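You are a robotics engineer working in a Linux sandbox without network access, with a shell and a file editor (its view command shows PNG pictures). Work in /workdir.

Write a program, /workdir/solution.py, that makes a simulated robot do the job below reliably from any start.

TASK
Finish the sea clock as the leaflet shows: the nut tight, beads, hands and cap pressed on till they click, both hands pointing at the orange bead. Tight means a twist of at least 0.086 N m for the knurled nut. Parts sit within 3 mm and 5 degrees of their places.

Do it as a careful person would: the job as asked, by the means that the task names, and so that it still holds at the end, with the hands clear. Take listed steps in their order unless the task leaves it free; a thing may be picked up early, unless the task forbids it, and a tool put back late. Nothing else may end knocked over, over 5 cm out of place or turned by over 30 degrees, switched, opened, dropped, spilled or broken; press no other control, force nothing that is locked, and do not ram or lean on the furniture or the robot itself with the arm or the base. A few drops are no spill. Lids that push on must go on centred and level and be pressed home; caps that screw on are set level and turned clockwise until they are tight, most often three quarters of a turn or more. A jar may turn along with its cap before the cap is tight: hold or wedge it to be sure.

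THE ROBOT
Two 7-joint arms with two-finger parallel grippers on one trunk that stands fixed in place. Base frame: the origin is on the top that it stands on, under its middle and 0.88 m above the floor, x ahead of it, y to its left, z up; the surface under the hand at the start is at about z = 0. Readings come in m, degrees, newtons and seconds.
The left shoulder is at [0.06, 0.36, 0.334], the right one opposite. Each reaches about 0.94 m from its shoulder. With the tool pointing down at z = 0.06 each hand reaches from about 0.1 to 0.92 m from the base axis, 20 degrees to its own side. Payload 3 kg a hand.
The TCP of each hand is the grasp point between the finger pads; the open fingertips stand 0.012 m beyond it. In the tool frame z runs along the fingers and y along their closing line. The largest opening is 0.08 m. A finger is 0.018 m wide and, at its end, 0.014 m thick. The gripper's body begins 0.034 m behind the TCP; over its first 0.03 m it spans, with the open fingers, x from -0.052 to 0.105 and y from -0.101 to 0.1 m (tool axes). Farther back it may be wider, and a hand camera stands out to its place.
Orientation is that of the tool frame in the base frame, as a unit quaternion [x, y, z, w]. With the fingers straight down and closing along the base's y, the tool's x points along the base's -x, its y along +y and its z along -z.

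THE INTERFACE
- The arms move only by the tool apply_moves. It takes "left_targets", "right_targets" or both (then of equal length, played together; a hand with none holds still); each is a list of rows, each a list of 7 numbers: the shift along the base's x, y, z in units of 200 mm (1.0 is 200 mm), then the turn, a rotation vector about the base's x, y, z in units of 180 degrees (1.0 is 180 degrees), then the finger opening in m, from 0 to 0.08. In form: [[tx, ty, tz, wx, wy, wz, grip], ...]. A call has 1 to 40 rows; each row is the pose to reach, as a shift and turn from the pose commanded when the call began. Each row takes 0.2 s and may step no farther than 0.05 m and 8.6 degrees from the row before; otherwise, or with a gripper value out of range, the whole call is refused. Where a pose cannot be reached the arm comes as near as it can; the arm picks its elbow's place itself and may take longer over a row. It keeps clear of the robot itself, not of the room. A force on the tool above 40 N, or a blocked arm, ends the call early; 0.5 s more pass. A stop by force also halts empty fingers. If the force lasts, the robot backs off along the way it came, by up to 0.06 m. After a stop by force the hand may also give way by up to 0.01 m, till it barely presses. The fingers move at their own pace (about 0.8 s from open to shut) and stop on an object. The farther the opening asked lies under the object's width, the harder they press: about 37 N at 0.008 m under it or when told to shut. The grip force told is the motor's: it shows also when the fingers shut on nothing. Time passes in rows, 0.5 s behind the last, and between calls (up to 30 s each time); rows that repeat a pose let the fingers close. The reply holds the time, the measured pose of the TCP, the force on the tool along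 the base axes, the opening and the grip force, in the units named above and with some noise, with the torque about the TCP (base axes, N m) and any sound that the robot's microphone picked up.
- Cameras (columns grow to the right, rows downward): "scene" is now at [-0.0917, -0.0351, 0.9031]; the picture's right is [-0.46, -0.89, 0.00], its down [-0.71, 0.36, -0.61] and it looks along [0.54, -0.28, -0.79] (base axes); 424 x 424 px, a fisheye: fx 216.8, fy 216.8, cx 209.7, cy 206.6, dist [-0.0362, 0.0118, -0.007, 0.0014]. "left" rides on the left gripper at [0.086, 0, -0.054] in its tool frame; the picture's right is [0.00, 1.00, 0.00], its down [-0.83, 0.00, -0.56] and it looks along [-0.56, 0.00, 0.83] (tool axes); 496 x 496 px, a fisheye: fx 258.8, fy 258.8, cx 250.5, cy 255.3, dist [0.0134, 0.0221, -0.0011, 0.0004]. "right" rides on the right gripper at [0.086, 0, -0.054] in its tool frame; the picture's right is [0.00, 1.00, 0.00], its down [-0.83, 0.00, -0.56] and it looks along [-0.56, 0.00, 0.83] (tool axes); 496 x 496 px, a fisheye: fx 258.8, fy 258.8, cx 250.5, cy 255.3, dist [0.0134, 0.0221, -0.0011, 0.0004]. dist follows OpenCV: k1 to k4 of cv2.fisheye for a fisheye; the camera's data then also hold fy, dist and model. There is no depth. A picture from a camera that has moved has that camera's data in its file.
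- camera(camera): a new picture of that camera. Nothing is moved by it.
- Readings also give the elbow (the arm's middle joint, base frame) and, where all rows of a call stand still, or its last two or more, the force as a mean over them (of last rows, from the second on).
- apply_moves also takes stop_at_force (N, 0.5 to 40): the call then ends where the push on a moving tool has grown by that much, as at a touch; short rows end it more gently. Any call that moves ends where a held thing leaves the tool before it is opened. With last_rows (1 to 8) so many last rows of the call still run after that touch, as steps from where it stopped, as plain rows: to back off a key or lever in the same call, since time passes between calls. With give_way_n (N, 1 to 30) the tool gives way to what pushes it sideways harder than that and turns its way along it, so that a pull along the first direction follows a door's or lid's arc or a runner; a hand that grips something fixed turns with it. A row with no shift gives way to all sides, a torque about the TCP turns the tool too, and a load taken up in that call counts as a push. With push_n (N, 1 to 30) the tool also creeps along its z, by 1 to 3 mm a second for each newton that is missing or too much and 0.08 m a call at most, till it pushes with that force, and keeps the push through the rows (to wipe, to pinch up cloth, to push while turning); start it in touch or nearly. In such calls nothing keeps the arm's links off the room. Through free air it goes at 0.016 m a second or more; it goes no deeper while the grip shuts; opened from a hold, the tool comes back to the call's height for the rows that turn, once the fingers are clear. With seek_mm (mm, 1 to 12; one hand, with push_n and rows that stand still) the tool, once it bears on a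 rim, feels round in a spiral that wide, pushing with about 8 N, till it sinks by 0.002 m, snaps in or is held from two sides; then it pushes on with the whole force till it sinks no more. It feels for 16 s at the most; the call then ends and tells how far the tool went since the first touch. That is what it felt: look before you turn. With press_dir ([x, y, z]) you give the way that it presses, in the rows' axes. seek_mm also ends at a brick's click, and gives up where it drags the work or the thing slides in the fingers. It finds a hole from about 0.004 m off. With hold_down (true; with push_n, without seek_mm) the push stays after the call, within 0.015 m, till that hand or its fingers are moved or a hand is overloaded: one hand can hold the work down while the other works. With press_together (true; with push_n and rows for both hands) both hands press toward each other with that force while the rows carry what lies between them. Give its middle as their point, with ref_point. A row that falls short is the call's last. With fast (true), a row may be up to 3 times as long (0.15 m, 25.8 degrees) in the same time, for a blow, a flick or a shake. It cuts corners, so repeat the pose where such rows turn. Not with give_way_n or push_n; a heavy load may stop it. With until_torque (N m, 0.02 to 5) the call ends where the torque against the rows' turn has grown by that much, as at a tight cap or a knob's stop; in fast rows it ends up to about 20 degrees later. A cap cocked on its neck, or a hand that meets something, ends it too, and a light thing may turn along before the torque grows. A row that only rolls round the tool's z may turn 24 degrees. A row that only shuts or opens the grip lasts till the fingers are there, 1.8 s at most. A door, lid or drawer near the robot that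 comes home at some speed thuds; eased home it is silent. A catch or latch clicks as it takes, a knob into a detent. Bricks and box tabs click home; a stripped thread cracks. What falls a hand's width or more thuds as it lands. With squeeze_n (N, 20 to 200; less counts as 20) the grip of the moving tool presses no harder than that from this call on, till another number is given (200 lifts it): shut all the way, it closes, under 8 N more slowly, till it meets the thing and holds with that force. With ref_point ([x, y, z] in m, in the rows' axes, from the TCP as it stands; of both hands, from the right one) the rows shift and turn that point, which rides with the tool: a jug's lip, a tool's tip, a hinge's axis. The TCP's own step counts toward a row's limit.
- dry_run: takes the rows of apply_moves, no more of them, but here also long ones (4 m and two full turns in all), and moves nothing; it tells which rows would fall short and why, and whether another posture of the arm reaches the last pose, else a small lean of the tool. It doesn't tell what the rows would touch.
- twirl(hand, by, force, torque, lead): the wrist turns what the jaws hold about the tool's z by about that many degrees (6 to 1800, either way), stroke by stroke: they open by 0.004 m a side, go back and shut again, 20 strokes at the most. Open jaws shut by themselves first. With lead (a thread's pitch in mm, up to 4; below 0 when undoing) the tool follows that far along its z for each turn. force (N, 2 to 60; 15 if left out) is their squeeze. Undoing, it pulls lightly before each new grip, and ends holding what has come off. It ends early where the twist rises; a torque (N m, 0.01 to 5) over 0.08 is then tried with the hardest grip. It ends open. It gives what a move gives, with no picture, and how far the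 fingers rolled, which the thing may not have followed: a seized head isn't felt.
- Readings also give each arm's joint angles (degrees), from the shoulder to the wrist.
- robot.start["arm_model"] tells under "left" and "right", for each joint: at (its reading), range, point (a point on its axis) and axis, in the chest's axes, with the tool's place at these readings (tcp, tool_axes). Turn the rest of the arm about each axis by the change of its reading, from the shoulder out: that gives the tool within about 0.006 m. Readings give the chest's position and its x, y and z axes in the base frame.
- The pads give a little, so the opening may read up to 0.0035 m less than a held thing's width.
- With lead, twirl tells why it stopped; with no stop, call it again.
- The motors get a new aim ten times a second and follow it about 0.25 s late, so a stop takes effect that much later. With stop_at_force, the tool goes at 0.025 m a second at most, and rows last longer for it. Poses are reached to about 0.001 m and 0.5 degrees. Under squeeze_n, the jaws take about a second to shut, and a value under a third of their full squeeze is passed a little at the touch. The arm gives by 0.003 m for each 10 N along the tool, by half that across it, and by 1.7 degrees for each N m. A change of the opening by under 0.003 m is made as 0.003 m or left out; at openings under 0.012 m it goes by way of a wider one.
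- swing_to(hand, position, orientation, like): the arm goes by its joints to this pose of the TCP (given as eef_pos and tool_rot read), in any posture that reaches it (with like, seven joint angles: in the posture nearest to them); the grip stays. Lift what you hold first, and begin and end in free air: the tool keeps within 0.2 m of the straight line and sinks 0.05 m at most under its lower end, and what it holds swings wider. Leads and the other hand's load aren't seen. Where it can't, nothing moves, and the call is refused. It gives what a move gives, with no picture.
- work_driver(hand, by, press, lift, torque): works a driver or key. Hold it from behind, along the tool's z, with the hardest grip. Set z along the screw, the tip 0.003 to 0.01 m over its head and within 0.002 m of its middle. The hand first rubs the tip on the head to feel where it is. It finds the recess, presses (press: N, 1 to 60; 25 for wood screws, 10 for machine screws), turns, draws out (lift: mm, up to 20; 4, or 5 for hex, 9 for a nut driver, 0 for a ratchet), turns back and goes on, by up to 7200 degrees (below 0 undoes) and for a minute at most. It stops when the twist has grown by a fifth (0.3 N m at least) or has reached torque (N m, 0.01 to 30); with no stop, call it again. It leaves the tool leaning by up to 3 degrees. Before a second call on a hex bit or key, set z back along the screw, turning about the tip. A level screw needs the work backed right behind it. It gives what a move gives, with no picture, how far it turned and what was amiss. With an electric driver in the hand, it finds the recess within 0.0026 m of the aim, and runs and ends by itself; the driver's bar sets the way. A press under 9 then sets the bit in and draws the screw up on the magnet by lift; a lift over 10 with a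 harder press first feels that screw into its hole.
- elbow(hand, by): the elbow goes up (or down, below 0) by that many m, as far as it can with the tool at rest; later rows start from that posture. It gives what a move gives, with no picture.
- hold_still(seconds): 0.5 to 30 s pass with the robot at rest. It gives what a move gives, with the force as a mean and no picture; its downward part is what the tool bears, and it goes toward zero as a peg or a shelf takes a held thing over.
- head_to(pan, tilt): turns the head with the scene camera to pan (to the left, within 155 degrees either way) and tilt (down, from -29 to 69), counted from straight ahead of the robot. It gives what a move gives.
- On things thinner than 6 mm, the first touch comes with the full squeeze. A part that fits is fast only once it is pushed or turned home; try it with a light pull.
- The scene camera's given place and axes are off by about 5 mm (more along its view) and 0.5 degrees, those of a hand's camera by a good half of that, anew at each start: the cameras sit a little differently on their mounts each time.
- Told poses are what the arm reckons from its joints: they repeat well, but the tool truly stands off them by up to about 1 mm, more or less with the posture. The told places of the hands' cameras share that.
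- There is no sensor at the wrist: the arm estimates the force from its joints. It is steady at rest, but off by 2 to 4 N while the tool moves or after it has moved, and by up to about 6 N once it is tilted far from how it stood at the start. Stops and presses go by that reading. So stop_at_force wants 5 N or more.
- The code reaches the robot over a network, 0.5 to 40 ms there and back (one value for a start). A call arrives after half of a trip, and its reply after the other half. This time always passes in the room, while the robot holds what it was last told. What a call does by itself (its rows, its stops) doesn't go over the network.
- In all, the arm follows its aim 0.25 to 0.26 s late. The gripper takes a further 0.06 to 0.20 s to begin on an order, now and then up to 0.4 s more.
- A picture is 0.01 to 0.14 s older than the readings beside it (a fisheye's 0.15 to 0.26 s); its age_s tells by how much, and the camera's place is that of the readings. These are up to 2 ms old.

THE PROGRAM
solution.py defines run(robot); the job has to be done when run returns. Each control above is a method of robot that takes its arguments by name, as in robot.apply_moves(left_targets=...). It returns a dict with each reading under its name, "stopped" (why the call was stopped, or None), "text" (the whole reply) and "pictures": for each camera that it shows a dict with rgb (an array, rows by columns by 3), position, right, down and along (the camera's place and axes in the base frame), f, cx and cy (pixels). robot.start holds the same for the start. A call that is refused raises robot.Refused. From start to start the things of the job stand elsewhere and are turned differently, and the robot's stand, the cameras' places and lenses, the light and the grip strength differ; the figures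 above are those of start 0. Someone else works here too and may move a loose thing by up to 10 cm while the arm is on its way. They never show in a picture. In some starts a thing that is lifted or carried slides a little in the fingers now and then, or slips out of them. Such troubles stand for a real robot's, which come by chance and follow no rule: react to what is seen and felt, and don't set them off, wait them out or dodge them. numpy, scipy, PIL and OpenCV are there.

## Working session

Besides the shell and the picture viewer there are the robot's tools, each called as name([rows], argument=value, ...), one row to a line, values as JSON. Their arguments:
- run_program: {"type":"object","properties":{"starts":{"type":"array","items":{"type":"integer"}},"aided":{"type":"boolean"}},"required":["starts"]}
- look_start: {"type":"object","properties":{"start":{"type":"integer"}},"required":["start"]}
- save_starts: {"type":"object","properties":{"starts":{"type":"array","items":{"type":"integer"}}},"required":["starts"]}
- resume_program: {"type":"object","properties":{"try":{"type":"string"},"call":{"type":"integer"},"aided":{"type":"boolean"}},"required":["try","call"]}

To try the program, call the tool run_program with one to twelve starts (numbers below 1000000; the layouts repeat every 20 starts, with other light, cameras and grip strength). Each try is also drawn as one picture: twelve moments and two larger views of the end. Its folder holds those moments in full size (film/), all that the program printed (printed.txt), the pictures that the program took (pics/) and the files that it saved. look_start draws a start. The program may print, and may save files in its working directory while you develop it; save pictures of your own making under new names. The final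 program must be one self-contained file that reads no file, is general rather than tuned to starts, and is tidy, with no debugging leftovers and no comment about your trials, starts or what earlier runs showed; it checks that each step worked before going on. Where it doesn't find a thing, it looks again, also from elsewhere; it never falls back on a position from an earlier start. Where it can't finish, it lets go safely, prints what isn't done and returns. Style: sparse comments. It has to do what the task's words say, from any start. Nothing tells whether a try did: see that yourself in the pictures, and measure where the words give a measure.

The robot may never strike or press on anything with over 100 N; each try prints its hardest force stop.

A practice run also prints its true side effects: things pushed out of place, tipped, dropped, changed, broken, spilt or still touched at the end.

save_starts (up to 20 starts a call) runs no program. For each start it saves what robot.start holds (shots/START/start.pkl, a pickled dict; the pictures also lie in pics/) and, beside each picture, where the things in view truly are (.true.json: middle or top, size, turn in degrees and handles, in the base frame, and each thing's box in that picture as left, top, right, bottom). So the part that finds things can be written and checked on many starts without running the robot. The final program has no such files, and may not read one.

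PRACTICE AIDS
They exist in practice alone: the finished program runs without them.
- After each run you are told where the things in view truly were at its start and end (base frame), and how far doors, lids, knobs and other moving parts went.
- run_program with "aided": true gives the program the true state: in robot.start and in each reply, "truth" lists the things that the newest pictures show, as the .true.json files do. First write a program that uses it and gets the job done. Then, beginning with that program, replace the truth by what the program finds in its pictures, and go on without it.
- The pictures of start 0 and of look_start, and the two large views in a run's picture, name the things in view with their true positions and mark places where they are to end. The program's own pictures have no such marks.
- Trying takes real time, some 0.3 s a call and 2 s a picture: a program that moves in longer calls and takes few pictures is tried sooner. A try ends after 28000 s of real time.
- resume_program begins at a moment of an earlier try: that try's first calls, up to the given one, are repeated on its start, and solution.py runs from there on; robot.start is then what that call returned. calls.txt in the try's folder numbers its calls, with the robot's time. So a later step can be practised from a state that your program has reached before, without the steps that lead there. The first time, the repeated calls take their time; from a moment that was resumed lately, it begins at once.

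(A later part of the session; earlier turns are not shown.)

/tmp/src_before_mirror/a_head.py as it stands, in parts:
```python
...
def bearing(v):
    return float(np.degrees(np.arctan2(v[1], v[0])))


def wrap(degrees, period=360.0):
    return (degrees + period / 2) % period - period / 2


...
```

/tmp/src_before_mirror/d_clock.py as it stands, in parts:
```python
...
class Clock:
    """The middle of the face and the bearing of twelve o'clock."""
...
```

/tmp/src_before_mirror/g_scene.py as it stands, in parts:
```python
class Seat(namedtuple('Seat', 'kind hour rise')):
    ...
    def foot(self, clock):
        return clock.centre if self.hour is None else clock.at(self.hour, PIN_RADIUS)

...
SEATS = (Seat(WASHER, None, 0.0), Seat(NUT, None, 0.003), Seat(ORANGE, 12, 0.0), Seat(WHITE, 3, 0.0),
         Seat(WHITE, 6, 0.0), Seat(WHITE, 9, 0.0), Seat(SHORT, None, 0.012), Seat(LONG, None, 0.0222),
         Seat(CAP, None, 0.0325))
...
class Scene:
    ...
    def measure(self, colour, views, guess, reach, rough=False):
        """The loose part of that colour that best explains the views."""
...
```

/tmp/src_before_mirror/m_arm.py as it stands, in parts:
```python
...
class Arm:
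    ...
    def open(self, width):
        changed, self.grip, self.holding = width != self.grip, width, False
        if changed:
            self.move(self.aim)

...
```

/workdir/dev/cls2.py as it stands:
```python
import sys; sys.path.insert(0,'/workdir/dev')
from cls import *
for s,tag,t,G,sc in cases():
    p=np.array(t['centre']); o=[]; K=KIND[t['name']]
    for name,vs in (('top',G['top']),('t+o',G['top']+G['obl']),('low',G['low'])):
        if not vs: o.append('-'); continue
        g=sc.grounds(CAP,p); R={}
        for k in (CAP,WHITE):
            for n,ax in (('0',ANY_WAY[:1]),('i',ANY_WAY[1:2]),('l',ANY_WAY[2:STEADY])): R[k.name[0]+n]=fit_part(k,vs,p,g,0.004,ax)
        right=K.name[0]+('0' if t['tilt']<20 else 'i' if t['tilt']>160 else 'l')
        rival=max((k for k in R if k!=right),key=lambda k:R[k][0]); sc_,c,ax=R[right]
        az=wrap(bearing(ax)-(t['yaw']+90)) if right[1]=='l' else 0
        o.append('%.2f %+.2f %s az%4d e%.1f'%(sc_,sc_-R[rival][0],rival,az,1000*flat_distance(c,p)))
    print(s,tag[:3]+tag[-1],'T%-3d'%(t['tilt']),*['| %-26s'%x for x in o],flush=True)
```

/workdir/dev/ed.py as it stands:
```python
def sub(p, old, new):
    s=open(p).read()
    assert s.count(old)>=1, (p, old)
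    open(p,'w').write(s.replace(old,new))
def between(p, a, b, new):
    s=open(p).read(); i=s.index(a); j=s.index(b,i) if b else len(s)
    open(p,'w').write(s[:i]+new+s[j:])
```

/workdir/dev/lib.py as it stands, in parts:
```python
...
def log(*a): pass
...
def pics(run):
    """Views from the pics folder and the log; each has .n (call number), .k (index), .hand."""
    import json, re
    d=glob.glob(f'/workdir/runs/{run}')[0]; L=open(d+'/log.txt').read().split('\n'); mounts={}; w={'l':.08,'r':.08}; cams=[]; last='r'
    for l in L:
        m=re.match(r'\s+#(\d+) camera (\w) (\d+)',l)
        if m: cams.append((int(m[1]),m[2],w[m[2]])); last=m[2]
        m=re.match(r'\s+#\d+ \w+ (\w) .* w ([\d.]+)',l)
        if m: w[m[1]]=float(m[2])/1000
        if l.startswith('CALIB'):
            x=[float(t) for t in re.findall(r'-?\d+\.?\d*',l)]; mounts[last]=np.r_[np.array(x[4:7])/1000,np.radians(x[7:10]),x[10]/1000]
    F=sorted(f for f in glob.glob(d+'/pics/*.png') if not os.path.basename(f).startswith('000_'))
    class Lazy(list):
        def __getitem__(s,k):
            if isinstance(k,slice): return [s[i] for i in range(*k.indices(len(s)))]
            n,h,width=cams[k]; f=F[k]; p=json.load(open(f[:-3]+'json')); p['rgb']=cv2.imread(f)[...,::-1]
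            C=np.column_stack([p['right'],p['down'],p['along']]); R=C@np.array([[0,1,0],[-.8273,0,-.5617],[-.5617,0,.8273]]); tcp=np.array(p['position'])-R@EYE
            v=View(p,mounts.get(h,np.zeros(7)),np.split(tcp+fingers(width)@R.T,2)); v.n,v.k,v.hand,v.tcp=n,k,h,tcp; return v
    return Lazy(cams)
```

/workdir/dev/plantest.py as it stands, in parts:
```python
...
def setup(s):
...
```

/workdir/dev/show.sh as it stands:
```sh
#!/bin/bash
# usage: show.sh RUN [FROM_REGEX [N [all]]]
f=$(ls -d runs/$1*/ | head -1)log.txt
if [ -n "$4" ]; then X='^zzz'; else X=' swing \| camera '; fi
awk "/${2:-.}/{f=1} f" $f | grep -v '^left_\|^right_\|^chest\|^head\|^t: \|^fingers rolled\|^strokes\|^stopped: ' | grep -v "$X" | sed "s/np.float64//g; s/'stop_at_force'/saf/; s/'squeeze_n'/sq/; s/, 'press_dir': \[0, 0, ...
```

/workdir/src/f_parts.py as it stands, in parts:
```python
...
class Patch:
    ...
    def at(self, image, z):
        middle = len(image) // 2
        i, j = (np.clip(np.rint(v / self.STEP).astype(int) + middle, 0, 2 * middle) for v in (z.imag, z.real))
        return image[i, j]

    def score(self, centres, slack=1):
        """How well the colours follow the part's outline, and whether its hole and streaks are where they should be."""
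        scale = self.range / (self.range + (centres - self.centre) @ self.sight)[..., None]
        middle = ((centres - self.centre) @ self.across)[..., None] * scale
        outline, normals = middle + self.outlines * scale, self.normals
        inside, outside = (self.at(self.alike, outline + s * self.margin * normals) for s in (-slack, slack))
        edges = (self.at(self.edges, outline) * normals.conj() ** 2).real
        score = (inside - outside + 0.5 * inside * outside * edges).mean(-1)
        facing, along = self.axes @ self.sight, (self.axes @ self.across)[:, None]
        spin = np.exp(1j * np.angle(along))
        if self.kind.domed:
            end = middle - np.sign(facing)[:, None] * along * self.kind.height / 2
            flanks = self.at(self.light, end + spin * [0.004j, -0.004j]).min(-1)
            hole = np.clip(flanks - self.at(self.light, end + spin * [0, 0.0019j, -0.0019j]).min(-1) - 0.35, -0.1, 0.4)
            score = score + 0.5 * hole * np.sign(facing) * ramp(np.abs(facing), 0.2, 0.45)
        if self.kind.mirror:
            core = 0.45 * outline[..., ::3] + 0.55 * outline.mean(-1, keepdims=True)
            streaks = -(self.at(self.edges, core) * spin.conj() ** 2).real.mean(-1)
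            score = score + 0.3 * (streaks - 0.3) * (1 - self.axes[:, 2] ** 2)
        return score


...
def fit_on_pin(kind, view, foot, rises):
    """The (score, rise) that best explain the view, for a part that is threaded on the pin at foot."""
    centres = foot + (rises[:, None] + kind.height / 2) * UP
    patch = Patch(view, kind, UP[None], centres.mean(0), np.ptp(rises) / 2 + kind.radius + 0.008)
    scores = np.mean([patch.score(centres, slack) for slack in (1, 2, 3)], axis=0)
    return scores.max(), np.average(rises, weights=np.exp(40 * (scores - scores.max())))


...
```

View /tmp/a.png

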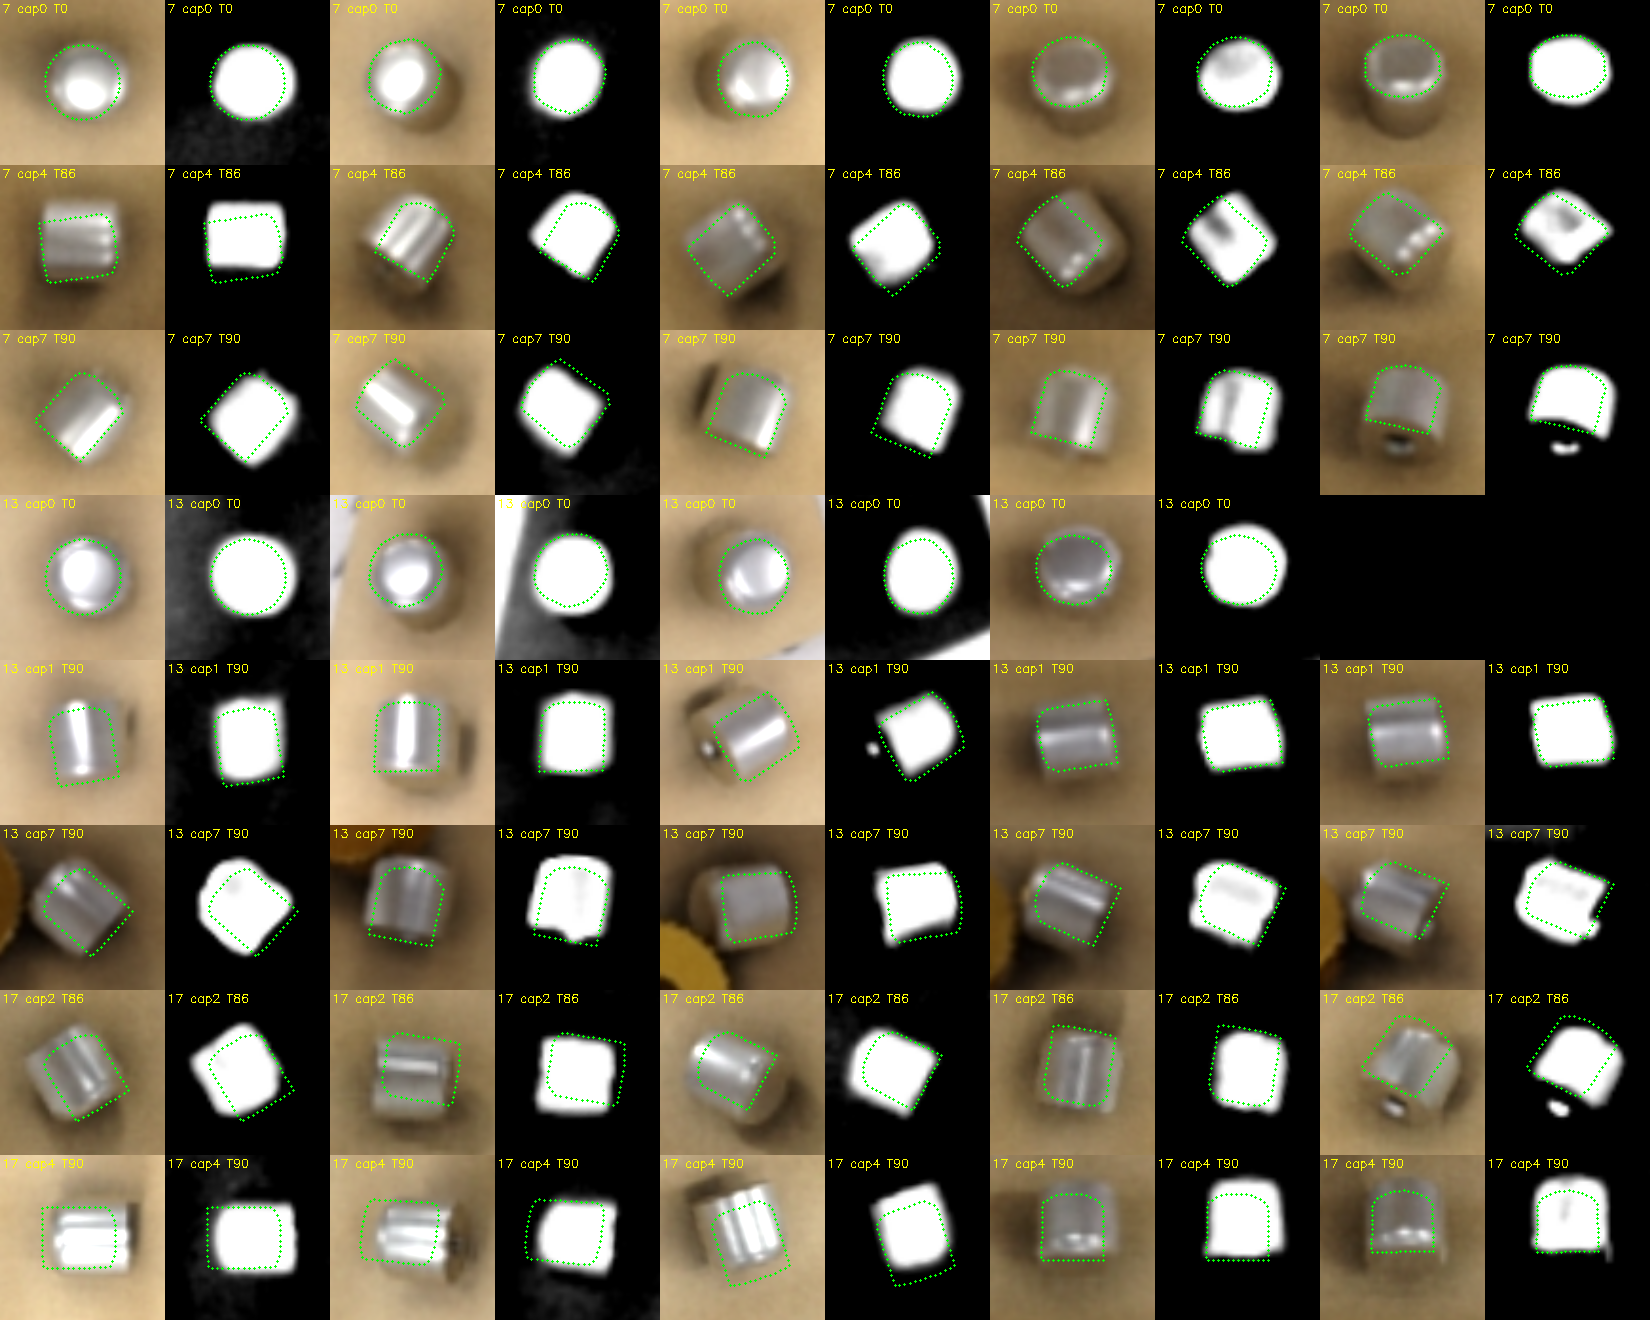

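```bash
cd /workdir && python - <<'E'
import sys; sys.path.insert(0,'dev')
from ed import *
sub('src/f_parts.py',"""            hole = np.clip(flanks - self.at(self.light, end + spin * [0, 0.0019j, -0.0019j]).min(-1) - 0.35, -0.1, 0.4)
""","""            hole = flanks - self.at(self.light, end + spin * [0, 0.0019j, -0.0019j]).min(-1)
            hole = np.clip(hole - 0.35, -0.1 - 0.25 * (facing > 0.7), 0.4)
""")
sub('src/f_parts.py',"0.3 * (streaks - 0.3)","0.45 * (streaks - 0.3)")
sub('dev/cls2.py',"az=wrap(bearing(ax)-(t['yaw']+90)) if","az=wrap(bearing(ax)-(t['yaw']+90)) if")
E
python dev/cls2.py | grep -v whi; cat dev/scantest.py; ls runs | tr '\n' ' '
```

```text
7 cap0 T0   | 0.89 +0.21 cl az   0 e1.0  | 0.91 +0.30 cl az   0 e0.9  | 0.79 +0.16 cl az   0 e0.4 
7 cap1 T90  | 0.78 +0.10 c0 az   5 e1.6  | 0.79 +0.12 c0 az   5 e1.5  | 0.72 +0.13 c0 az -10 e0.8 
7 cap2 T90  | 0.93 +0.20 c0 az  -1 e1.3  | 0.90 +0.13 c0 az  -1 e1.2  | 0.72 +0.10 c0 az  -1 e0.7 
7 cap3 T90  | 0.92 +0.16 c0 az  -1 e0.5  | 0.88 +0.11 c0 az  -1 e0.7  | 0.75 +0.12 c0 az  -1 e0.5 
7 cap4 T86  | 0.95 +0.24 c0 az  -9 e1.7  | 0.87 +0.11 c0 az  -9 e1.3  | 0.72 +0.03 c0 az  -9 e1.0 
7 cap5 T86  | 0.77 +0.16 c0 az -11 e1.0  | 0.80 +0.16 c0 az -11 e1.0  | 0.63 +0.10 c0 az -11 e0.7 
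7 cap6 T90  | 0.72 +0.08 c0 az   1 e1.5  | 0.79 +0.13 c0 az   1 e1.4  | 0.62 +0.17 c0 az   1 e1.1 
7 cap7 T90  | 0.73 +0.02 c0 az  -3 e2.2  | 0.76 +0.03 c0 az  -3 e1.3  | 0.68 -0.08 c0 az  -3 e1.1 
7 cap8 T90  | 0.76 +0.13 c0 az  -1 e0.9  | 0.83 +0.16 c0 az  -1 e1.2  | 0.79 +0.13 c0 az  -1 e0.6 
13 cap0 T0   | 0.63 -0.02 ci az   0 e1.3  | 0.72 +0.07 ci az   0 e0.7  | -                         
13 cap1 T90  | 0.77 +0.12 c0 az 170 e0.6  | 0.82 +0.13 c0 az-175 e1.2  | 0.74 +0.13 c0 az-175 e1.0 
13 cap2 T90  | 0.83 +0.17 c0 az-177 e2.7  | 0.83 +0.15 c0 az   3 e1.6  | 0.80 +0.21 c0 az   3 e0.9 
13 cap3 T90  | 0.76 +0.07 c0 az   3 e1.8  | 0.84 +0.15 c0 az   3 e1.2  | 0.75 +0.11 c0 az   3 e1.2 
13 cap4 T180 | 0.94 +0.07 wi az   0 e1.0  | 0.95 +0.36 wi az   0 e1.1  | 0.98 +0.42 c0 az   0 e0.9 
13 cap5 T180 | 1.15 +0.36 wi az   0 e0.8  | 1.00 +0.42 wi az   0 e0.8  | 1.00 +0.47 c0 az   0 e0.7 
13 cap6 T90  | 0.84 +0.14 c0 az  -2 e1.6  | 0.85 +0.14 c0 az  -2 e1.8  | 0.87 +0.27 c0 az  -2 e1.5 
13 cap7 T90  | 0.63 -0.04 ci az  -2 e2.5  | 0.73 +0.11 c0 az  -2 e1.7  | 0.74 +0.17 c0 az  -2 e1.5 
13 cap8 T90  | 0.67 -0.02 c0 az  -2 e1.8  | 0.76 +0.09 c0 az  -2 e1.6  | 0.75 +0.15 c0 az  -2 e1.3 
17 cap0 T0   | 0.47 +0.06 w0 az   0 e2.7  | 0.54 +0.22 cl az   0 e1.6  | 0.56 +0.19 wl az   0 e1.6 
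17 cap1 T0   | 0.91 +0.16 cl az   0 e1.2  | 0.90 +0.22 cl az   0 e1.2  | 0.83 +0.28 cl az   0 e1.4 
17 cap2 T86  | 0.77 +0.06 c0 az 178 e1.8  | 0.85 +0.14 c0 az 178 e1.3  | 0.71 -0.05 c0 az 178 e1.9 
17 cap3 T86  | 0.81 +0.12 c0 az -13 e1.2  | 0.88 +0.15 c0 az 167 e1.2  | 0.80 +0.26 c0 az 167 e1.0 
17 cap4 T90  | 0.90 +0.25 c0 az 179 e1.0  | 0.89 +0.19 c0 az 179 e1.1  | 0.70 +0.15 c0 az 179 e1.0 
17 cap5 T90  | 0.81 +0.12 c0 az-178 e1.6  | 0.88 +0.19 c0 az-178 e1.3  | 0.83 +0.28 c0 az-178 e0.6 
17 cap6 T90  | 0.76 +0.13 c0 az   8 e1.8  | 0.82 +0.12 c0 az   8 e1.7  | 0.75 +0.17 c0 az  -7 e1.4 
17 cap7 T90  | 0.74 +0.06 c0 az   7 e0.9  | 0.80 +0.11 c0 az   7 e0.9  | 0.72 +0.17 c0 az   7 e0.6 
17 cap8 T180 | 0.90 +0.09 w0 az   0 e1.4  | 0.88 +0.35 wi az   0 e1.3  | 0.96 +0.40 c0 az   0 e1.2 
import sys; sys.path.insert(0,'/workdir/dev')
from lib import *
def survey_views(run):
    V,meta=views(run)
    S=[]
    for v in V:
        z=v.pic['state'][v.hand+'_eef_pos'][2]
        if abs(z-0.135)<0.002: S.append(v)
        elif len(S)>=11: break
    return S[:11],meta
if __name__=='__main__':
  for run in sys.argv[1:]:
    S,meta=survey_views(run); s=int(run.split('start')[1])
    if not S: print(run,'no survey'); continue
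    c=meta['clock_right']; sc=Scene(Board(*meta['board']),Clock(at_height(c[0],FACE_Z),c[1])); t0=time.time(); sc.scan(S)
    T=start_truth(s); out=[]
    for n,p in enumerate(sc.parts):
        d=[(flat_distance(p.centre,hub(t)),t['name']) for t in T]; d,name=min(d)
        out.append('%s%.2f%s'%(p.kind.name[:2],p.score,'' if d<0.008 and KIND[name] is p.kind else '(%s)'%name[:2] if d<0.008 else 'X%s'%(np.round(sc.board.local(p.centre)[:2]*1000).astype(int).tolist() if p.score>FAINT else '')))
    miss=[(t['name'],np.round(sc.board.local(hub(t))*1000).astype(int).tolist()) for t in T if min(flat_distance(p.centre,hub(t)) for p in sc.parts)>0.008]
    print(run,len(S),'%.0fs'%(time.time()-t0),' '.join(out),'MISSED' if miss else '',miss or '')
002_start1 003_start0 004_start0 005_start0 006_start2 007_start0 008_start0 009_start0 010_start0 011_start0 012_start0 013_start0 014_start0 015_start13 016_start13 017_start13 018_start13 019_start5 020_start5 021_start8 022_start0 022_start1 022_start10 022_start11 022_start4 022_start6 023_start10 024_start4 025_start4 026_start10 026_start16 027_start10 027_start15 027_start18 027_start4 027_start6 027_start8 028_start7 029_start7 030_start7 031_start7 032_start7 033_start13 033_start5 033_start9 034_start0 034_start1 034_start10 034_start11 034_start12 034_start15 034_start19 034_start2 034_start3 034_start4 034_start6 034_start8 035_start4 036_start4 037_start13 037_start14 037_start17 037_start7 037_start9 038_start9 
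```

```bash
cd /workdir && sed -i 's/0.45 \* (streaks - 0.3)/0.45 * (streaks - 0.22)/' src/f_parts.py && cat > dev/replay.py <<'E'
import sys,re; sys.path.insert(0,'/workdir/dev')
from lib import *
from plantest import setup
def num(l): return [float(t) for t in re.findall(r'-?\d+\.?\d*',l)]
def events(run):
    V=pics(run); s=int(run.split('start')[1]); sc=setup(s%20)[1]; cams=[]
    for l in open(f'/workdir/runs/{run}/log.txt'):
        m=re.match(r'\s+#(\d+) camera (\w) (\d+)',l)
        if m: cams.append(int(m[3])); last=int(m[3])
        elif l.startswith(('TRACK [','CALIB')):
            x=num(l); sc.clock=Clock(np.array(x[:3])/1000,x[3]); cams=[]
        elif l.startswith('====='):
            seat=next(z for z in SEATS if str(z)==l[10:].strip()); sc.to_do=list(SEATS[SEATS.index(seat):])
        elif l.startswith('INSPECT'): yield 'inspect',l.strip(),V,cams[-4:],sc; cams=[]
        elif l.startswith('SEAT'): yield 'seat',l.strip(),V,[last],sc
        elif l[0].isupper(): cams=[]
if __name__=='__main__':
  for run in sys.argv[2:]:
    for what,l,V,ks,sc in events(run):
        if what=='inspect' and sys.argv[1]=='inspect' and re.match('INSPECT (cap|white)',l):
            x=num(l); part=sc.measure('pale',[V[k] for k in ks],np.array(x[:3])/1000,0.008)
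            print(run[4:],len(ks),l.split('->')[1],'=>',part)
        if what=='seat' and sys.argv[1]=='seat' and 'cap' in l:
            seat=sc.to_do[0]; sc_,rise=fit_on_pin(seat.kind,V[ks[0]],seat.foot(sc.clock),np.arange(seat.rise-0.004,seat.top+0.001,0.0003))
            print(run[4:],l,'=> %.2f %.1f'%(sc_,1000*(rise-seat.rise)))
E
R=$(cd runs; ls -d 034_*); python dev/replay.py seat $R; python dev/replay.py inspect $R | awk '{ if ($0 ~ /cap/) print }' | cut -c1-170
```

```text
start11 SEAT cap 0.64 -0.7 => 0.83 -1.1
start12 SEAT cap 0.60 -0.4 => 0.79 -0.9
start15 SEAT cap 0.54 0.7 => 0.80 0.2
start15 SEAT cap 0.69 -0.4 => 0.79 -0.8
start19 SEAT cap 0.53 1.4 => 0.91 0.3
start19 SEAT cap 0.56 -0.2 => 0.92 -0.9
start3 SEAT cap 0.69 -0.1 => 0.85 -0.6
start6 SEAT cap 0.12 3.2 => 0.20 2.1
start6 SEAT cap 0.06 -0.2 => 0.07 0.0
start6 SEAT cap 0.11 0.8 => 0.14 0.7
start6 SEAT cap 0.11 1.8 => 0.20 0.7
start8 SEAT cap 0.45 1.1 => 0.87 -1.1
start11 1  <<run_path>.Part object at 0x7f231b971d50> => cap 0.85 [209.0, -226.5, 15.0] T0
start12 4  <<run_path>.Part object at 0x7f9b9f7c9250> => cap 0.59 [259.8, -246.1, 15.0] T0
start12 1  <<run_path>.Part object at 0x7f9b9f7c9950> => cap 0.93 [282.5, -102.0, 15.0] T0
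start15 1  <<run_path>.Part object at 0x7fce630bf150> => cap 0.94 [234.7, -255.0, 15.0] T0
start15 4  <<run_path>.Part object at 0x7fce630bf350> => cap 0.30 [178.6, -151.9, 6.0] T0
start15 1  <<run_path>.Part object at 0x7fce630bee50> => cap 0.95 [235.0, -255.2, 15.0] T0
start15 1  <<run_path>.Part object at 0x7fce630bf150> => cap 0.91 [234.7, -255.3, 15.0] T0
start15 4  <<run_path>.Part object at 0x7fce630bf8d0> => cap 0.26 [391.8, 255.1, 6.0] T0
start15 1  <<run_path>.Part object at 0x7fce630bee50> => cap 0.91 [234.4, -255.5, 15.0] T0
start15 1  <<run_path>.Part object at 0x7fce630bfb50> => cap 0.92 [234.8, -255.3, 15.0] T0
start19 1  <<run_path>.Part object at 0x7ff04c405850> => cap 0.84 [231.7, -200.3, 15.0] T0
start2 4  <<run_path>.Part object at 0x7f1b9b384bd0> => cap 0.53 [264.7, -295.9, 15.0] T0
start2 4  <<run_path>.Part object at 0x7f1b835ec2d0> => cap 0.13 [179.8, 74.2, 15.0] T0
start2 4  <<run_path>.Part object at 0x7f1b835ec550> => cap 0.08 [426.0, 296.0, 6.0] T0
start2 4  <<run_path>.Part object at 0x7f1b835ec650> => cap 0.17 [388.2, 257.8, 7.7] T135 az 80
start2 1  <<run_path>.Part object at 0x7f1b835ec650> => cap 0.19 [159.0, -341.7, 8.5] T65 az -59
start3 1  <<run_path>.Part object at 0x7f1af6463550> => cap 0.75 [220.1, -239.9, 15.0] T0
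start4 4  <<run_path>.Part object at 0x7fca5c91c850> => cap 0.16 [424.8, 291.4, 6.0] T0
start4 4  <<run_path>.Part object at 0x7fca5c91c8d0> => cap 0.19 [177.2, 80.9, 6.0] T0
start4 4  <<run_path>.Part object at 0x7fca5c91c6d0> => cap 0.13 [186.0, 299.2, 6.0] T0
start4 4  <<run_path>.Part object at 0x7fca5c91c850> => cap 0.23 [177.7, -303.0, 6.0] T0
start4 4  <<run_path>.Part object at 0x7fca5eb9fcd0> => cap 0.18 [183.2, -301.9, 6.0] T0
start4 4  <<run_path>.Part object at 0x7fca5ed6bcd0> => cap 0.21 [177.8, -302.3, 6.0] T0
start4 4  <<run_path>.Part object at 0x7fca5c91d650> => cap 0.23 [177.8, -303.2, 6.0] T0
start4 4  <<run_path>.Part object at 0x7fca5c91d850> => cap 0.23 [178.0, -302.3, 6.0] T0
start4 4  <<run_path>.Part object at 0x7fca5c91d350> => cap 0.22 [178.1, -303.8, 6.0] T0
start4 4  <<run_path>.Part object at 0x7fca5c91dc50> => cap 0.23 [177.7, -303.0, 6.0] T0
start4 4  <<run_path>.Part object at 0x7fca5c91d850> => cap 0.21 [181.8, -92.1, 6.0] T0
start4 4  <<run_path>.Part object at 0x7fca5c91ded0> => cap 0.23 [218.8, 284.8, 6.6] T90 az 0
start4 4  <<run_path>.Part object at 0x7fca5c91f1d0> => cap 0.23 [298.7, 286.0, 6.0] T0
start4 4  <<run_path>.Part object at 0x7fca5eb9ee50> => cap 0.20 [266.2, 292.7, 6.0] T0
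start4 4  <<run_path>.Part object at 0x7fca5c91ead0> => cap 0.14 [140.9, -281.3, 8.9] T45 az 40
start4 4  <<run_path>.Part object at 0x7fca5eb9ee50> => cap 0.23 [286.1, 287.3, 8.9] T45 az -140
start4 4  <<run_path>.Part object at 0x7fca5c91e050> => cap 0.09 [394.8, 344.1, 6.0] T0
start4 4  <<run_path>.Part object at 0x7fca5c91e050> => cap 0.10 [47.8, 197.2, 6.6] T90 az 150
start4 4  <<run_path>.Part object at 0x7fca5c91f450> => cap 0.17 [147.4, -17.0, 6.0] T0
start4 4  <<run_path>.Part object at 0x7fca5c7c1350> => cap 0.30 [393.0, 254.9, 6.6] T90 az -90
start4 4  <<run_path>.Part object at 0x7fca5c91e150> => cap 0.19 [219.1, 284.7, 6.6] T90 az 0
start4 4  <<run_path>.Part object at 0x7fca5c7c06d0> => cap 0.15 [233.0, 283.8, 7.7] T135 az 180
start4 4  <<run_path>.Part object at 0x7fca5c7c0bd0> => cap 0.24 [295.2, 286.0, 6.0] T0
start6 4  <<run_path>.Part object at 0x7fdcbd47f050> => cap 0.20 [415.8, 287.4, 6.0] T0
start6 4  <<run_path>.Part object at 0x7fdcbd47fad0> => cap 0.33 [173.7, -283.9, 6.6] T90 az 180
start6 1  <<run_path>.Part object at 0x7fdcbd47fad0> => cap 0.96 [286.2, -136.9, 15.6] T90 az 90
start6 4  <<run_path>.Part object at 0x7fdcbd47fdd0> => cap 0.22 [182.8, 82.1, 6.6] T90 az 29
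start6 4  <<run_path>.Part object at 0x7fdcbd47fc50> => cap 0.13 [335.9, 336.9, 6.0] T0
start6 4  <<run_path>.Part object at 0x7fdcbb2602d0> => cap 0.21 [181.1, -105.9, 6.0] T0
start6 4  <<run_path>.Part object at 0x7fdcbb2604d0> => cap 0.15 [175.8, 283.9, 6.0] T0
start6 4  <<run_path>.Part object at 0x7fdcbd47fc50> => cap 0.23 [303.9, 285.2, 6.0] T0
start6 4  <<run_path>.Part object at 0x7fdcbb2609d0> => cap 0.14 [118.0, -1.7, 6.0] T0
start6 4  <<run_path>.Part object at 0x7fdcbb260ad0> => cap 0.69 [191.5, -52.1, 41.9] T90 az -45
start6 1  <<run_path>.Part object at 0x7fdcbb261750> => cap 0.81 [286.0, -114.6, 15.6] T90 az -90
start6 4  <<run_path>.Part object at 0x7fdcbb261550> => cap 0.24 [217.0, 284.1, 6.6] T90 az 0
start6 4  <<run_path>.Part object at 0x7fdcbb261650> => cap 0.25 [392.0, 255.1, 6.0] T0
start6 4  <<run_path>.Part object at 0x7fdcbb261550> => cap 0.10 [436.1, 337.3, 6.0] T0
start6 4  <<run_path>.Part object at 0x7fdcbb260d50> => cap 0.23 [129.9, -16.7, 6.0] T0
start6 4  <<run_path>.Part object at 0x7fdcbb2624d0> => cap 0.28 [393.0, 196.1, 6.0] T0
start6 4  <<run_path>.Part object at 0x7fdcbb2623d0> => cap 0.12 [125.3, 18.8, 8.9] T45 az 40
start6 4  <<run_path>.Part object at 0x7fdcbb260d50> => cap 0.11 [437.9, 322.9, 6.0] T0
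start6 1  <<run_path>.Part object at 0x7fdcbb262ed0> => cap 0.76 [258.4, 6.5, 41.9] T90 az -135
start6 1  <<run_path>.Part object at 0x7fdcbb261f50> => cap 0.77 [257.7, 5.0, 43.8] T65 az -120
start6 1  <<run_path>.Part object at 0x7fdcbb2631d0> => cap 0.78 [259.8, 8.5, 43.8] T65 az 59
start6 1  <<run_path>.Part object at 0x7fdcbb263750> => cap 0.77 [259.8, 8.6, 43.8] T65 az 59
start6 1  <<run_path>.Part object at 0x7fdcbb2637d0> => cap 0.77 [259.8, 8.5, 43.8] T65 az 59
start6 1  <<run_path>.Part object at 0x7fdcbb2636d0> => cap 0.76 [259.8, 8.5, 43.8] T65 az 59
start6 1  <<run_path>.Part object at 0x7fdcbb261fd0> => cap 0.78 [259.8, 8.5, 43.8] T65 az 59
start6 1  <<run_path>.Part object at 0x7fdcbb2624d0> => cap 0.78 [257.6, 5.0, 43.8] T65 az -120
start8 1  <<run_path>.Part object at 0x7f50304d32d0> => cap 0.71 [210.2, -278.7, 15.0] T0
start8 1  <<run_path>.Part object at 0x7f50304d07d0> => cap 0.62 [210.7, -278.6, 15.0] T0
start8 1  <<run_path>.Part object at 0x7f50304d29d0> => cap 0.69 [211.5, -278.9, 15.0] T0
start8 1  <<run_path>.Part object at 0x7f50304d29d0> => cap 0.71 [211.1, -278.7, 15.0] T0
```

```bash
cd /workdir && for r in runs/034_start{3,8,11,12,15,19,2,6}; do echo "== $r"; awk '/===== nut/{f=1} /===== orange/{f=0} f' $r/log.txt | grep 'SEAT\|twirl\|SETB' | sed 's/ yaw.*w / w /' | cut -c1-200; done; dev/show.sh 034_start6 '===== cap' 400 | grep -A22 'PICK.*' | grep -v INSPECT | sed -n 20,75p | cut -c1-200
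```

```text
== runs/034_start3
SEAT nut 0.60 5.1
   #94 twirl r t186/349 [288.8, 38.8, 57.8] w 35.0 {'by': 900, 'torque': 0.06, 'force': 15, 'lead': 1.0} ['fingers rolled: 900.0', 'strokes: 6']
   #95 twirl r t255/494 [288.5, 38.0, 55.4] w 35.0 {'by': 900, 'torque': 0.06, 'force': 15, 'lead': 1.0} ['fingers rolled: 900.0', 'strokes: 6']
   #96 twirl r t295/573 [288.7, 38.2, 53.8] w 35.0 {'by': 900, 'torque': 0.06, 'force': 15, 'lead': 1.0} ['fingers rolled: 327.0', 'strokes: 4', 'stopped: the twist at the wrist rose to the torque ask
   #97 twirl r t308/599 [288.9, 38.3, 53.6] w 35.0 {'by': 24, 'torque': 0.14, 'force': 15, 'lead': 1.0} ['fingers rolled: 2.0', 'strokes: 2', 'stopped: the twist at the wrist rose to the torque asked 
SEAT nut 0.54 1.9
== runs/034_start8
SEAT nut 0.59 5.6
   #98 twirl r t194/323 [283.2, -19.5, 58.1] w 34.9 {'by': 900, 'torque': 0.06, 'force': 15, 'lead': 1.0} ['fingers rolled: 630.0', 'strokes: 9']
   #99 twirl r t254/445 [283.5, -19.2, 56.4] w 34.9 {'by': 900, 'torque': 0.06, 'force': 15, 'lead': 1.0} ['fingers rolled: 540.0', 'strokes: 8']
   #100 twirl r t324/564 [284.0, -20.2, 53.8] w 34.9 {'by': 900, 'torque': 0.06, 'force': 15, 'lead': 1.0} ['fingers rolled: 900.0', 'strokes: 6']
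   #101 twirl r t346/602 [283.8, -20.6, 53.2] w 34.9 {'by': 900, 'torque': 0.06, 'force': 15, 'lead': 1.0} ['fingers rolled: 63.0', 'strokes: 3', 'stopped: the twist at the wrist rose to the torque as
   #102 twirl r t358/625 [283.4, -20.6, 53.1] w 34.9 {'by': 24, 'torque': 0.14, 'force': 15, 'lead': 1.0} ['fingers rolled: 2.0', 'strokes: 2', 'stopped: the twist at the wrist rose to the torque aske
SEAT nut 0.53 1.0
== runs/034_start11
SEAT nut 0.55 5.0
   #97 twirl r t191/335 [248.6, -0.3, 56.8] w 35.8 {'by': 900, 'torque': 0.06, 'force': 15, 'lead': 1.0} ['fingers rolled: 800.0', 'strokes: 5']
   #98 twirl r t258/487 [248.5, -0.8, 53.7] w 35.1 {'by': 900, 'torque': 0.06, 'force': 15, 'lead': 1.0} ['fingers rolled: 721.0', 'strokes: 7']
   #99 twirl r t322/609 [249.6, -0.8, 51.3] w 35.3 {'by': 900, 'torque': 0.06, 'force': 15, 'lead': 1.0} ['fingers rolled: 647.0', 'strokes: 6', 'stopped: the twist at the wrist rose to the torque ask
   #100 twirl r t335/639 [249.9, -0.8, 51.1] w 36.3 {'by': 24, 'torque': 0.14, 'force': 15, 'lead': 1.0} ['fingers rolled: 9.0', 'strokes: 2', 'stopped: the twist at the wrist rose to the torque asked
SEAT nut 0.48 4.1
SETBACK nut the fingers shut on nothing
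SEAT nut 0.46 3.0
   #120 twirl r t367/693 [249.4, -2.1, 56.4] w 36.8 {'by': 900, 'torque': 0.06, 'force': 15, 'lead': 1.0} ['fingers rolled: 2.0', 'strokes: 2', 'stopped: the twist at the wrist rose to the torque aske
   #121 twirl r t379/719 [249.1, -2.1, 56.2] w 34.9 {'by': 24, 'torque': 0.14, 'force': 15, 'lead': 1.0} ['fingers rolled: 1.0', 'strokes: 2', 'stopped: the twist at the wrist rose to the torque asked
SEAT nut 0.50 2.8
== runs/034_start12
SETBACK nut it slipped out of the fingers
SEAT nut 0.55 4.9
   #136 twirl r t242/429 [288.7, 38.9, 56.9] w 34.9 {'by': 900, 'torque': 0.06, 'force': 15, 'lead': 1.0} ['fingers rolled: 900.0', 'strokes: 6']
   #137 twirl r t302/537 [288.8, 38.1, 55.5] w 34.9 {'by': 900, 'torque': 0.06, 'force': 15, 'lead': 1.0} ['fingers rolled: 800.0', 'strokes: 5']
   #138 twirl r t352/627 [288.9, 37.1, 53.5] w 34.9 {'by': 900, 'torque': 0.06, 'force': 15, 'lead': 1.0} ['fingers rolled: 416.0', 'strokes: 5', 'stopped: the twist at the wrist rose to the torque as
   #139 twirl r t364/652 [288.7, 36.8, 53.3] w 35.9 {'by': 24, 'torque': 0.14, 'force': 15, 'lead': 1.0} ['fingers rolled: 9.0', 'strokes: 2', 'stopped: the twist at the wrist rose to the torque asked
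SEAT nut 0.50 2.5
== runs/034_start15
SEAT nut 0.64 5.0
   #93 twirl r t184/336 [287.6, -11.3, 56.6] w 35.7 {'by': 900, 'torque': 0.06, 'force': 15, 'lead': 1.0} ['fingers rolled: 690.0', 'strokes: 7']
   #94 twirl r t245/475 [288.3, -12.2, 53.6] w 35.1 {'by': 900, 'torque': 0.06, 'force': 15, 'lead': 1.0} ['fingers rolled: 840.0', 'strokes: 6']
   #95 twirl r t315/604 [288.5, -12.8, 51.9] w 35.1 {'by': 900, 'torque': 0.06, 'force': 15, 'lead': 1.0} ['fingers rolled: 597.0', 'strokes: 8', 'stopped: the twist at the wrist rose to the torque as
   #96 twirl r t328/630 [288.6, -12.6, 51.7] w 36.3 {'by': 24, 'torque': 0.14, 'force': 15, 'lead': 1.0} ['fingers rolled: 9.0', 'strokes: 2', 'stopped: the twist at the wrist rose to the torque asked
SEAT nut 0.61 0.9
== runs/034_start19
SEAT nut 0.55 6.7
   #102 twirl r t193/322 [181.6, 1.5, 57.9] w 35.0 {'by': 900, 'torque': 0.06, 'force': 15, 'lead': 1.0} ['fingers rolled: 760.0', 'strokes: 5']
   #103 twirl r t261/469 [182.2, -0.1, 55.7] w 35.0 {'by': 900, 'torque': 0.06, 'force': 15, 'lead': 1.0} ['fingers rolled: 900.0', 'strokes: 6']
   #104 twirl r t313/561 [182.2, 0.1, 54.1] w 35.0 {'by': 900, 'torque': 0.06, 'force': 15, 'lead': 1.0} ['fingers rolled: 467.0', 'strokes: 5', 'stopped: the twist at the wrist rose to the torque ask
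   #105 twirl r t325/584 [182.2, 0.2, 53.9] w 35.9 {'by': 24, 'torque': 0.14, 'force': 15, 'lead': 1.0} ['fingers rolled: 9.0', 'strokes: 2', 'stopped: the twist at the wrist rose to the torque asked 
SEAT nut 0.49 2.2
== runs/034_start2
SEAT nut 0.55 5.1
   #100 twirl r t188/337 [245.7, 8.7, 56.5] w 36.3 {'by': 900, 'torque': 0.06, 'force': 15, 'lead': 1.0} ['fingers rolled: 800.0', 'strokes: 5']
   #101 twirl r t258/487 [246.8, 8.4, 53.8] w 35.1 {'by': 900, 'torque': 0.06, 'force': 15, 'lead': 1.0} ['fingers rolled: 900.0', 'strokes: 6']
   #102 twirl r t309/590 [247.3, 8.2, 52.1] w 35.5 {'by': 900, 'torque': 0.06, 'force': 15, 'lead': 1.0} ['fingers rolled: 455.0', 'strokes: 5', 'stopped: the twist at the wrist rose to the torque ask
   #103 twirl r t320/615 [247.4, 8.3, 51.9] w 35.1 {'by': 24, 'torque': 0.14, 'force': 15, 'lead': 1.0} ['fingers rolled: 1.0', 'strokes: 2', 'stopped: the twist at the wrist rose to the torque asked 
SEAT nut 0.51 1.0
== runs/034_start6
SEAT nut 0.57 5.1
   #100 twirl r t188/322 [215.1, -2.8, 56.9] w 37.5 {'by': 900, 'torque': 0.06, 'force': 15, 'lead': 1.0} ['fingers rolled: 800.0', 'strokes: 5']
   #101 twirl r t248/456 [215.8, -3.6, 55.5] w 37.0 {'by': 900, 'torque': 0.06, 'force': 15, 'lead': 1.0} ['fingers rolled: 420.0', 'strokes: 7']
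   #102 twirl r t310/576 [216.2, -4.2, 53.6] w 36.0 {'by': 900, 'torque': 0.06, 'force': 15, 'lead': 1.0} ['fingers rolled: 840.0', 'strokes: 6']
   #103 twirl r t334/624 [216.7, -3.8, 53.4] w 35.0 {'by': 900, 'torque': 0.06, 'force': 15, 'lead': 1.0} ['fingers rolled: 102.0', 'strokes: 3', 'stopped: the twist at the wrist rose to the torque as
   #104 twirl r t346/651 [217.0, -3.7, 53.3] w 36.0 {'by': 24, 'torque': 0.14, 'force': 15, 'lead': 1.0} ['fingers rolled: 9.0', 'strokes: 2', 'stopped: the twist at the wrist rose to the torque asked
SEAT nut 0.50 2.3
#345 l t658/1106 [286.4,-138.0,42.1] y-255.2 p0.0 F [0.8,1.7,1.5] Tz -0.05 w 20.0  
#346 l t660/1107 [286.0,-137.4,24.2] y-255.3 p0.0 F [1.6,0.6,1.5] Tz -0.02 w 20.0 {saf: 7} 
#347 l t661/1108 [286.0,-137.4,24.2] y-254.9 p0.0 F [1.5,0.8,1.9] Tz -0.01 w 12.0 {sq: 60} 
#348 l t664/1112 [285.9,-137.3,114.5] y-254.7 p0.0 F [1.5,1.2,0.0] Tz -0.03 w 12.0  
TRACK [217.96  -1.09  35.3 ] 17.51 [0.2 0.2 0.1 0.2 0.3 0.2 0. ]
#353 l t672/1124 [218.0,-0.6,115.0] y0.1 p0.0 F [1.9,1.4,1.2] Tz -0.03 w 12.0  
#354 l t673/1125 [217.7,-1.0,92.0] y0.2 p0.0 F [1.0,1.5,1.3] Tz -0.01 w 12.0  
#355 l t675/1127 [218.0,-1.1,87.7] y0.2 p0.0 F [1.1,1.0,3.5] Tz -0.09 w 12.0 {saf: 6} ['stopped in row 4 (left hand): the force on the tool changed by as much as was asked; the commanded pose now li']
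#356 l t692/1160 [218.3,-3.5,84.3] y0.6 p0.2 F [-1.4,3.3,9.5] Tz 0.04 w 12.0 {'push_n': 8,'seek_mm': 3} ['the left tool went since the first touch: [0.0004,-0.0025,-0.0031]']
#357 l t692/1161 [218.2,-3.7,84.1] y-0.3 p0.2 F [-0.4,3.4,12.9] Tz 0.1 w 12.0  
#358 l t693/1163 [218.2,-3.7,84.0] y-0.5 p0.2 F [-1.1,2.2,15.2] Tz 0.1 w 12.0  
#359 l t694/1164 [218.2,-3.6,84.5] y-0.5 p0.2 F [0.1,0.0,7.1] Tz 0.08 w 12.0  
#360 l t696/1167 [218.0,-3.9,85.0] y-0.3 p0.2 F [1.2,2.0,1.1] Tz 0.07 w 20.0  
#361 l t697/1169 [218.4,-3.6,112.1] y-0.3 p0.1 F [0.9,2.3,1.0] Tz -0.12 w 20.0  
TRACK few dots 2
#363 l t698/1171 [218.3,-3.7,111.8] y-0.3 p0.2 F [0.9,2.2,1.1] Tz -0.12 w 79.8  
TRACK few dots 2
TRACK [215.33   8.45  35.3 ] 17.07 [0.3 0.2 0.5 0.2 0.5 0.1 0.2]
TRACK [214.81   8.47  35.3 ] 17.11 [0.3 0.3 0.4 0.3 0.1 0.2 0.3 0.2]
--
PICK right <<run_path>.Part object at 0x7fdcbb260750> [310.1 294.   15.5] (95.0,0) END [ 285.2 -114.7   25. ] (90,0)
#444 r t828/1308 [338.3,234.6,115.1] y-120.0 p-0.1 F [1.3,-0.4,0.1] Tz -0.12 w 27.5  
#448 r t835/1313 [310.5,294.1,52.3] y-265.1 p0.0 F [1.2,-0.5,0.5] Tz 0.11 w 27.5  
NEAR 0.26 [ 4.3 -2.4  0. ] [0. 0. 0.]
#450 r t836/1315 [310.2,293.9,32.6] y-265.1 p-0.0 F [2.4,-0.7,0.0] Tz 0.06 w 27.5  
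#451 r t838/1316 [310.3,294.5,15.1] y-265.1 p-0.0 F [2.6,-2.0,1.7] Tz 0.05 w 27.5 {saf: 7} 
#452 r t839/1317 [310.3,294.5,15.1] y-265.1 p-0.0 F [2.8,-2.1,1.8] Tz 0.03 w 0.0 {sq: 60} 
SETBACK cap the fingers shut on nothing
#453 r t840/1318 [310.3,294.5,15.0] y-265.1 p-0.0 F [2.6,-2.1,1.7] Tz 0.04 w 30.0  
#454 r t842/1319 [309.8,293.6,114.8] y-265.1 p0.0 F [1.2,-0.2,-2.2] Tz 0.02 w 30.0  
#455 r t843/1320 [309.8,293.8,114.8] y-265.1 p0.0 F [1.2,0.0,-2.0] Tz 0.03 w 79.5  
  odd 0.055235855281353 0.06563544273376465
TRACK [214.8    8.06  35.3 ] 17.15 [0.2 0.  0.1 0.7 0.1 0.1]
#494 swing_to l REFUSED it found no way there; nothing moved [ 0.257 -0.336  0.115]
#496 l t889/1371 [257.0,-336.1,115.4] y-29.9 p0.2 F [1.5,0.9,1.4] Tz 0.08 w 79.8  
SCAN 
      <<run_path>.Part object at 0x7fdcbb261c50> 
      <<run_path>.Part object at 0x7fdcbb261d50> 
      <<run_path>.Part object at 0x7fdcbb260ed0> 
      <<run_path>.Part object at 0x7fdcbb260650> 
      <<run_path>.Part object at 0x7fdcbb261e50> 
      <<run_path>.Part object at 0x7fdcbb261ed0> 
--
PICK right <<run_path>.Part object at 0x7fdcbb260ad0> [190.5 -51.3  51.2] (305.0,15) END [ 285.2 -125.3   26.3] (-90,45)
#535 r t962/1446 [199.8,-59.0,114.6] y-45.1 p0.1 F [3.0,-0.5,0.0] Tz -0.07 w 25.5  
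#538 r t965/1449 [191.1,-51.5,86.9] y-55.2 p15.1 F [2.0,-0.1,2.0] Tz 0.05 w 25.5  
NEAR 0.49 [ 0.4 -0.5  0. ] [0.5 1.  0. ]
#540 r t966/1451 [189.9,-51.8,68.4] y-55.2 p15.1 F [3.8,0.6,1.1] Tz 0.03 w 25.5  
#541 r t968/1452 [190.1,-51.7,51.1] y-55.1 p15.0 F [2.0,1.1,2.1] Tz 0.02 w 25.5 {saf: 7} 
#542 r t969/1453 [190.1,-51.7,51.2] y-55.1 p15.0 F [1.9,1.3,2.5] Tz 0.02 w 11.8 {sq: 60} 
#543 r t971/1456 [190.1,-52.1,114.9] y-55.1 p15.0 F [2.3,0.9,0.7] Tz 0.02 w 11.8  
#546 r t974/1461 [285.4,-125.2,41.8] y-90.0 p45.1 F [3.4,1.5,4.2] Tz 0.19 w 11.8  
#547 r t977/1464 [285.0,-125.5,26.1] y-90.0 p45.1 F [4.8,2.5,5.3] Tz 0.24 w 11.8 {saf: 6} 
#548 r t978/1465 [284.9,-125.5,26.1] y-90.0 p45.1 F [5.0,2.5,5.2] Tz 0.25 w 24.8  
#549 r t980/1467 [285.6,-125.3,115.0] y-90.0 p45.1 F [2.6,1.6,2.5] Tz 0.12 w 24.8  
#550 r t981/1469 [285.5,-125.2,114.8] y-90.0 p45.1 F [2.6,1.4,2.4] Tz 0.12 w 80.0  
```

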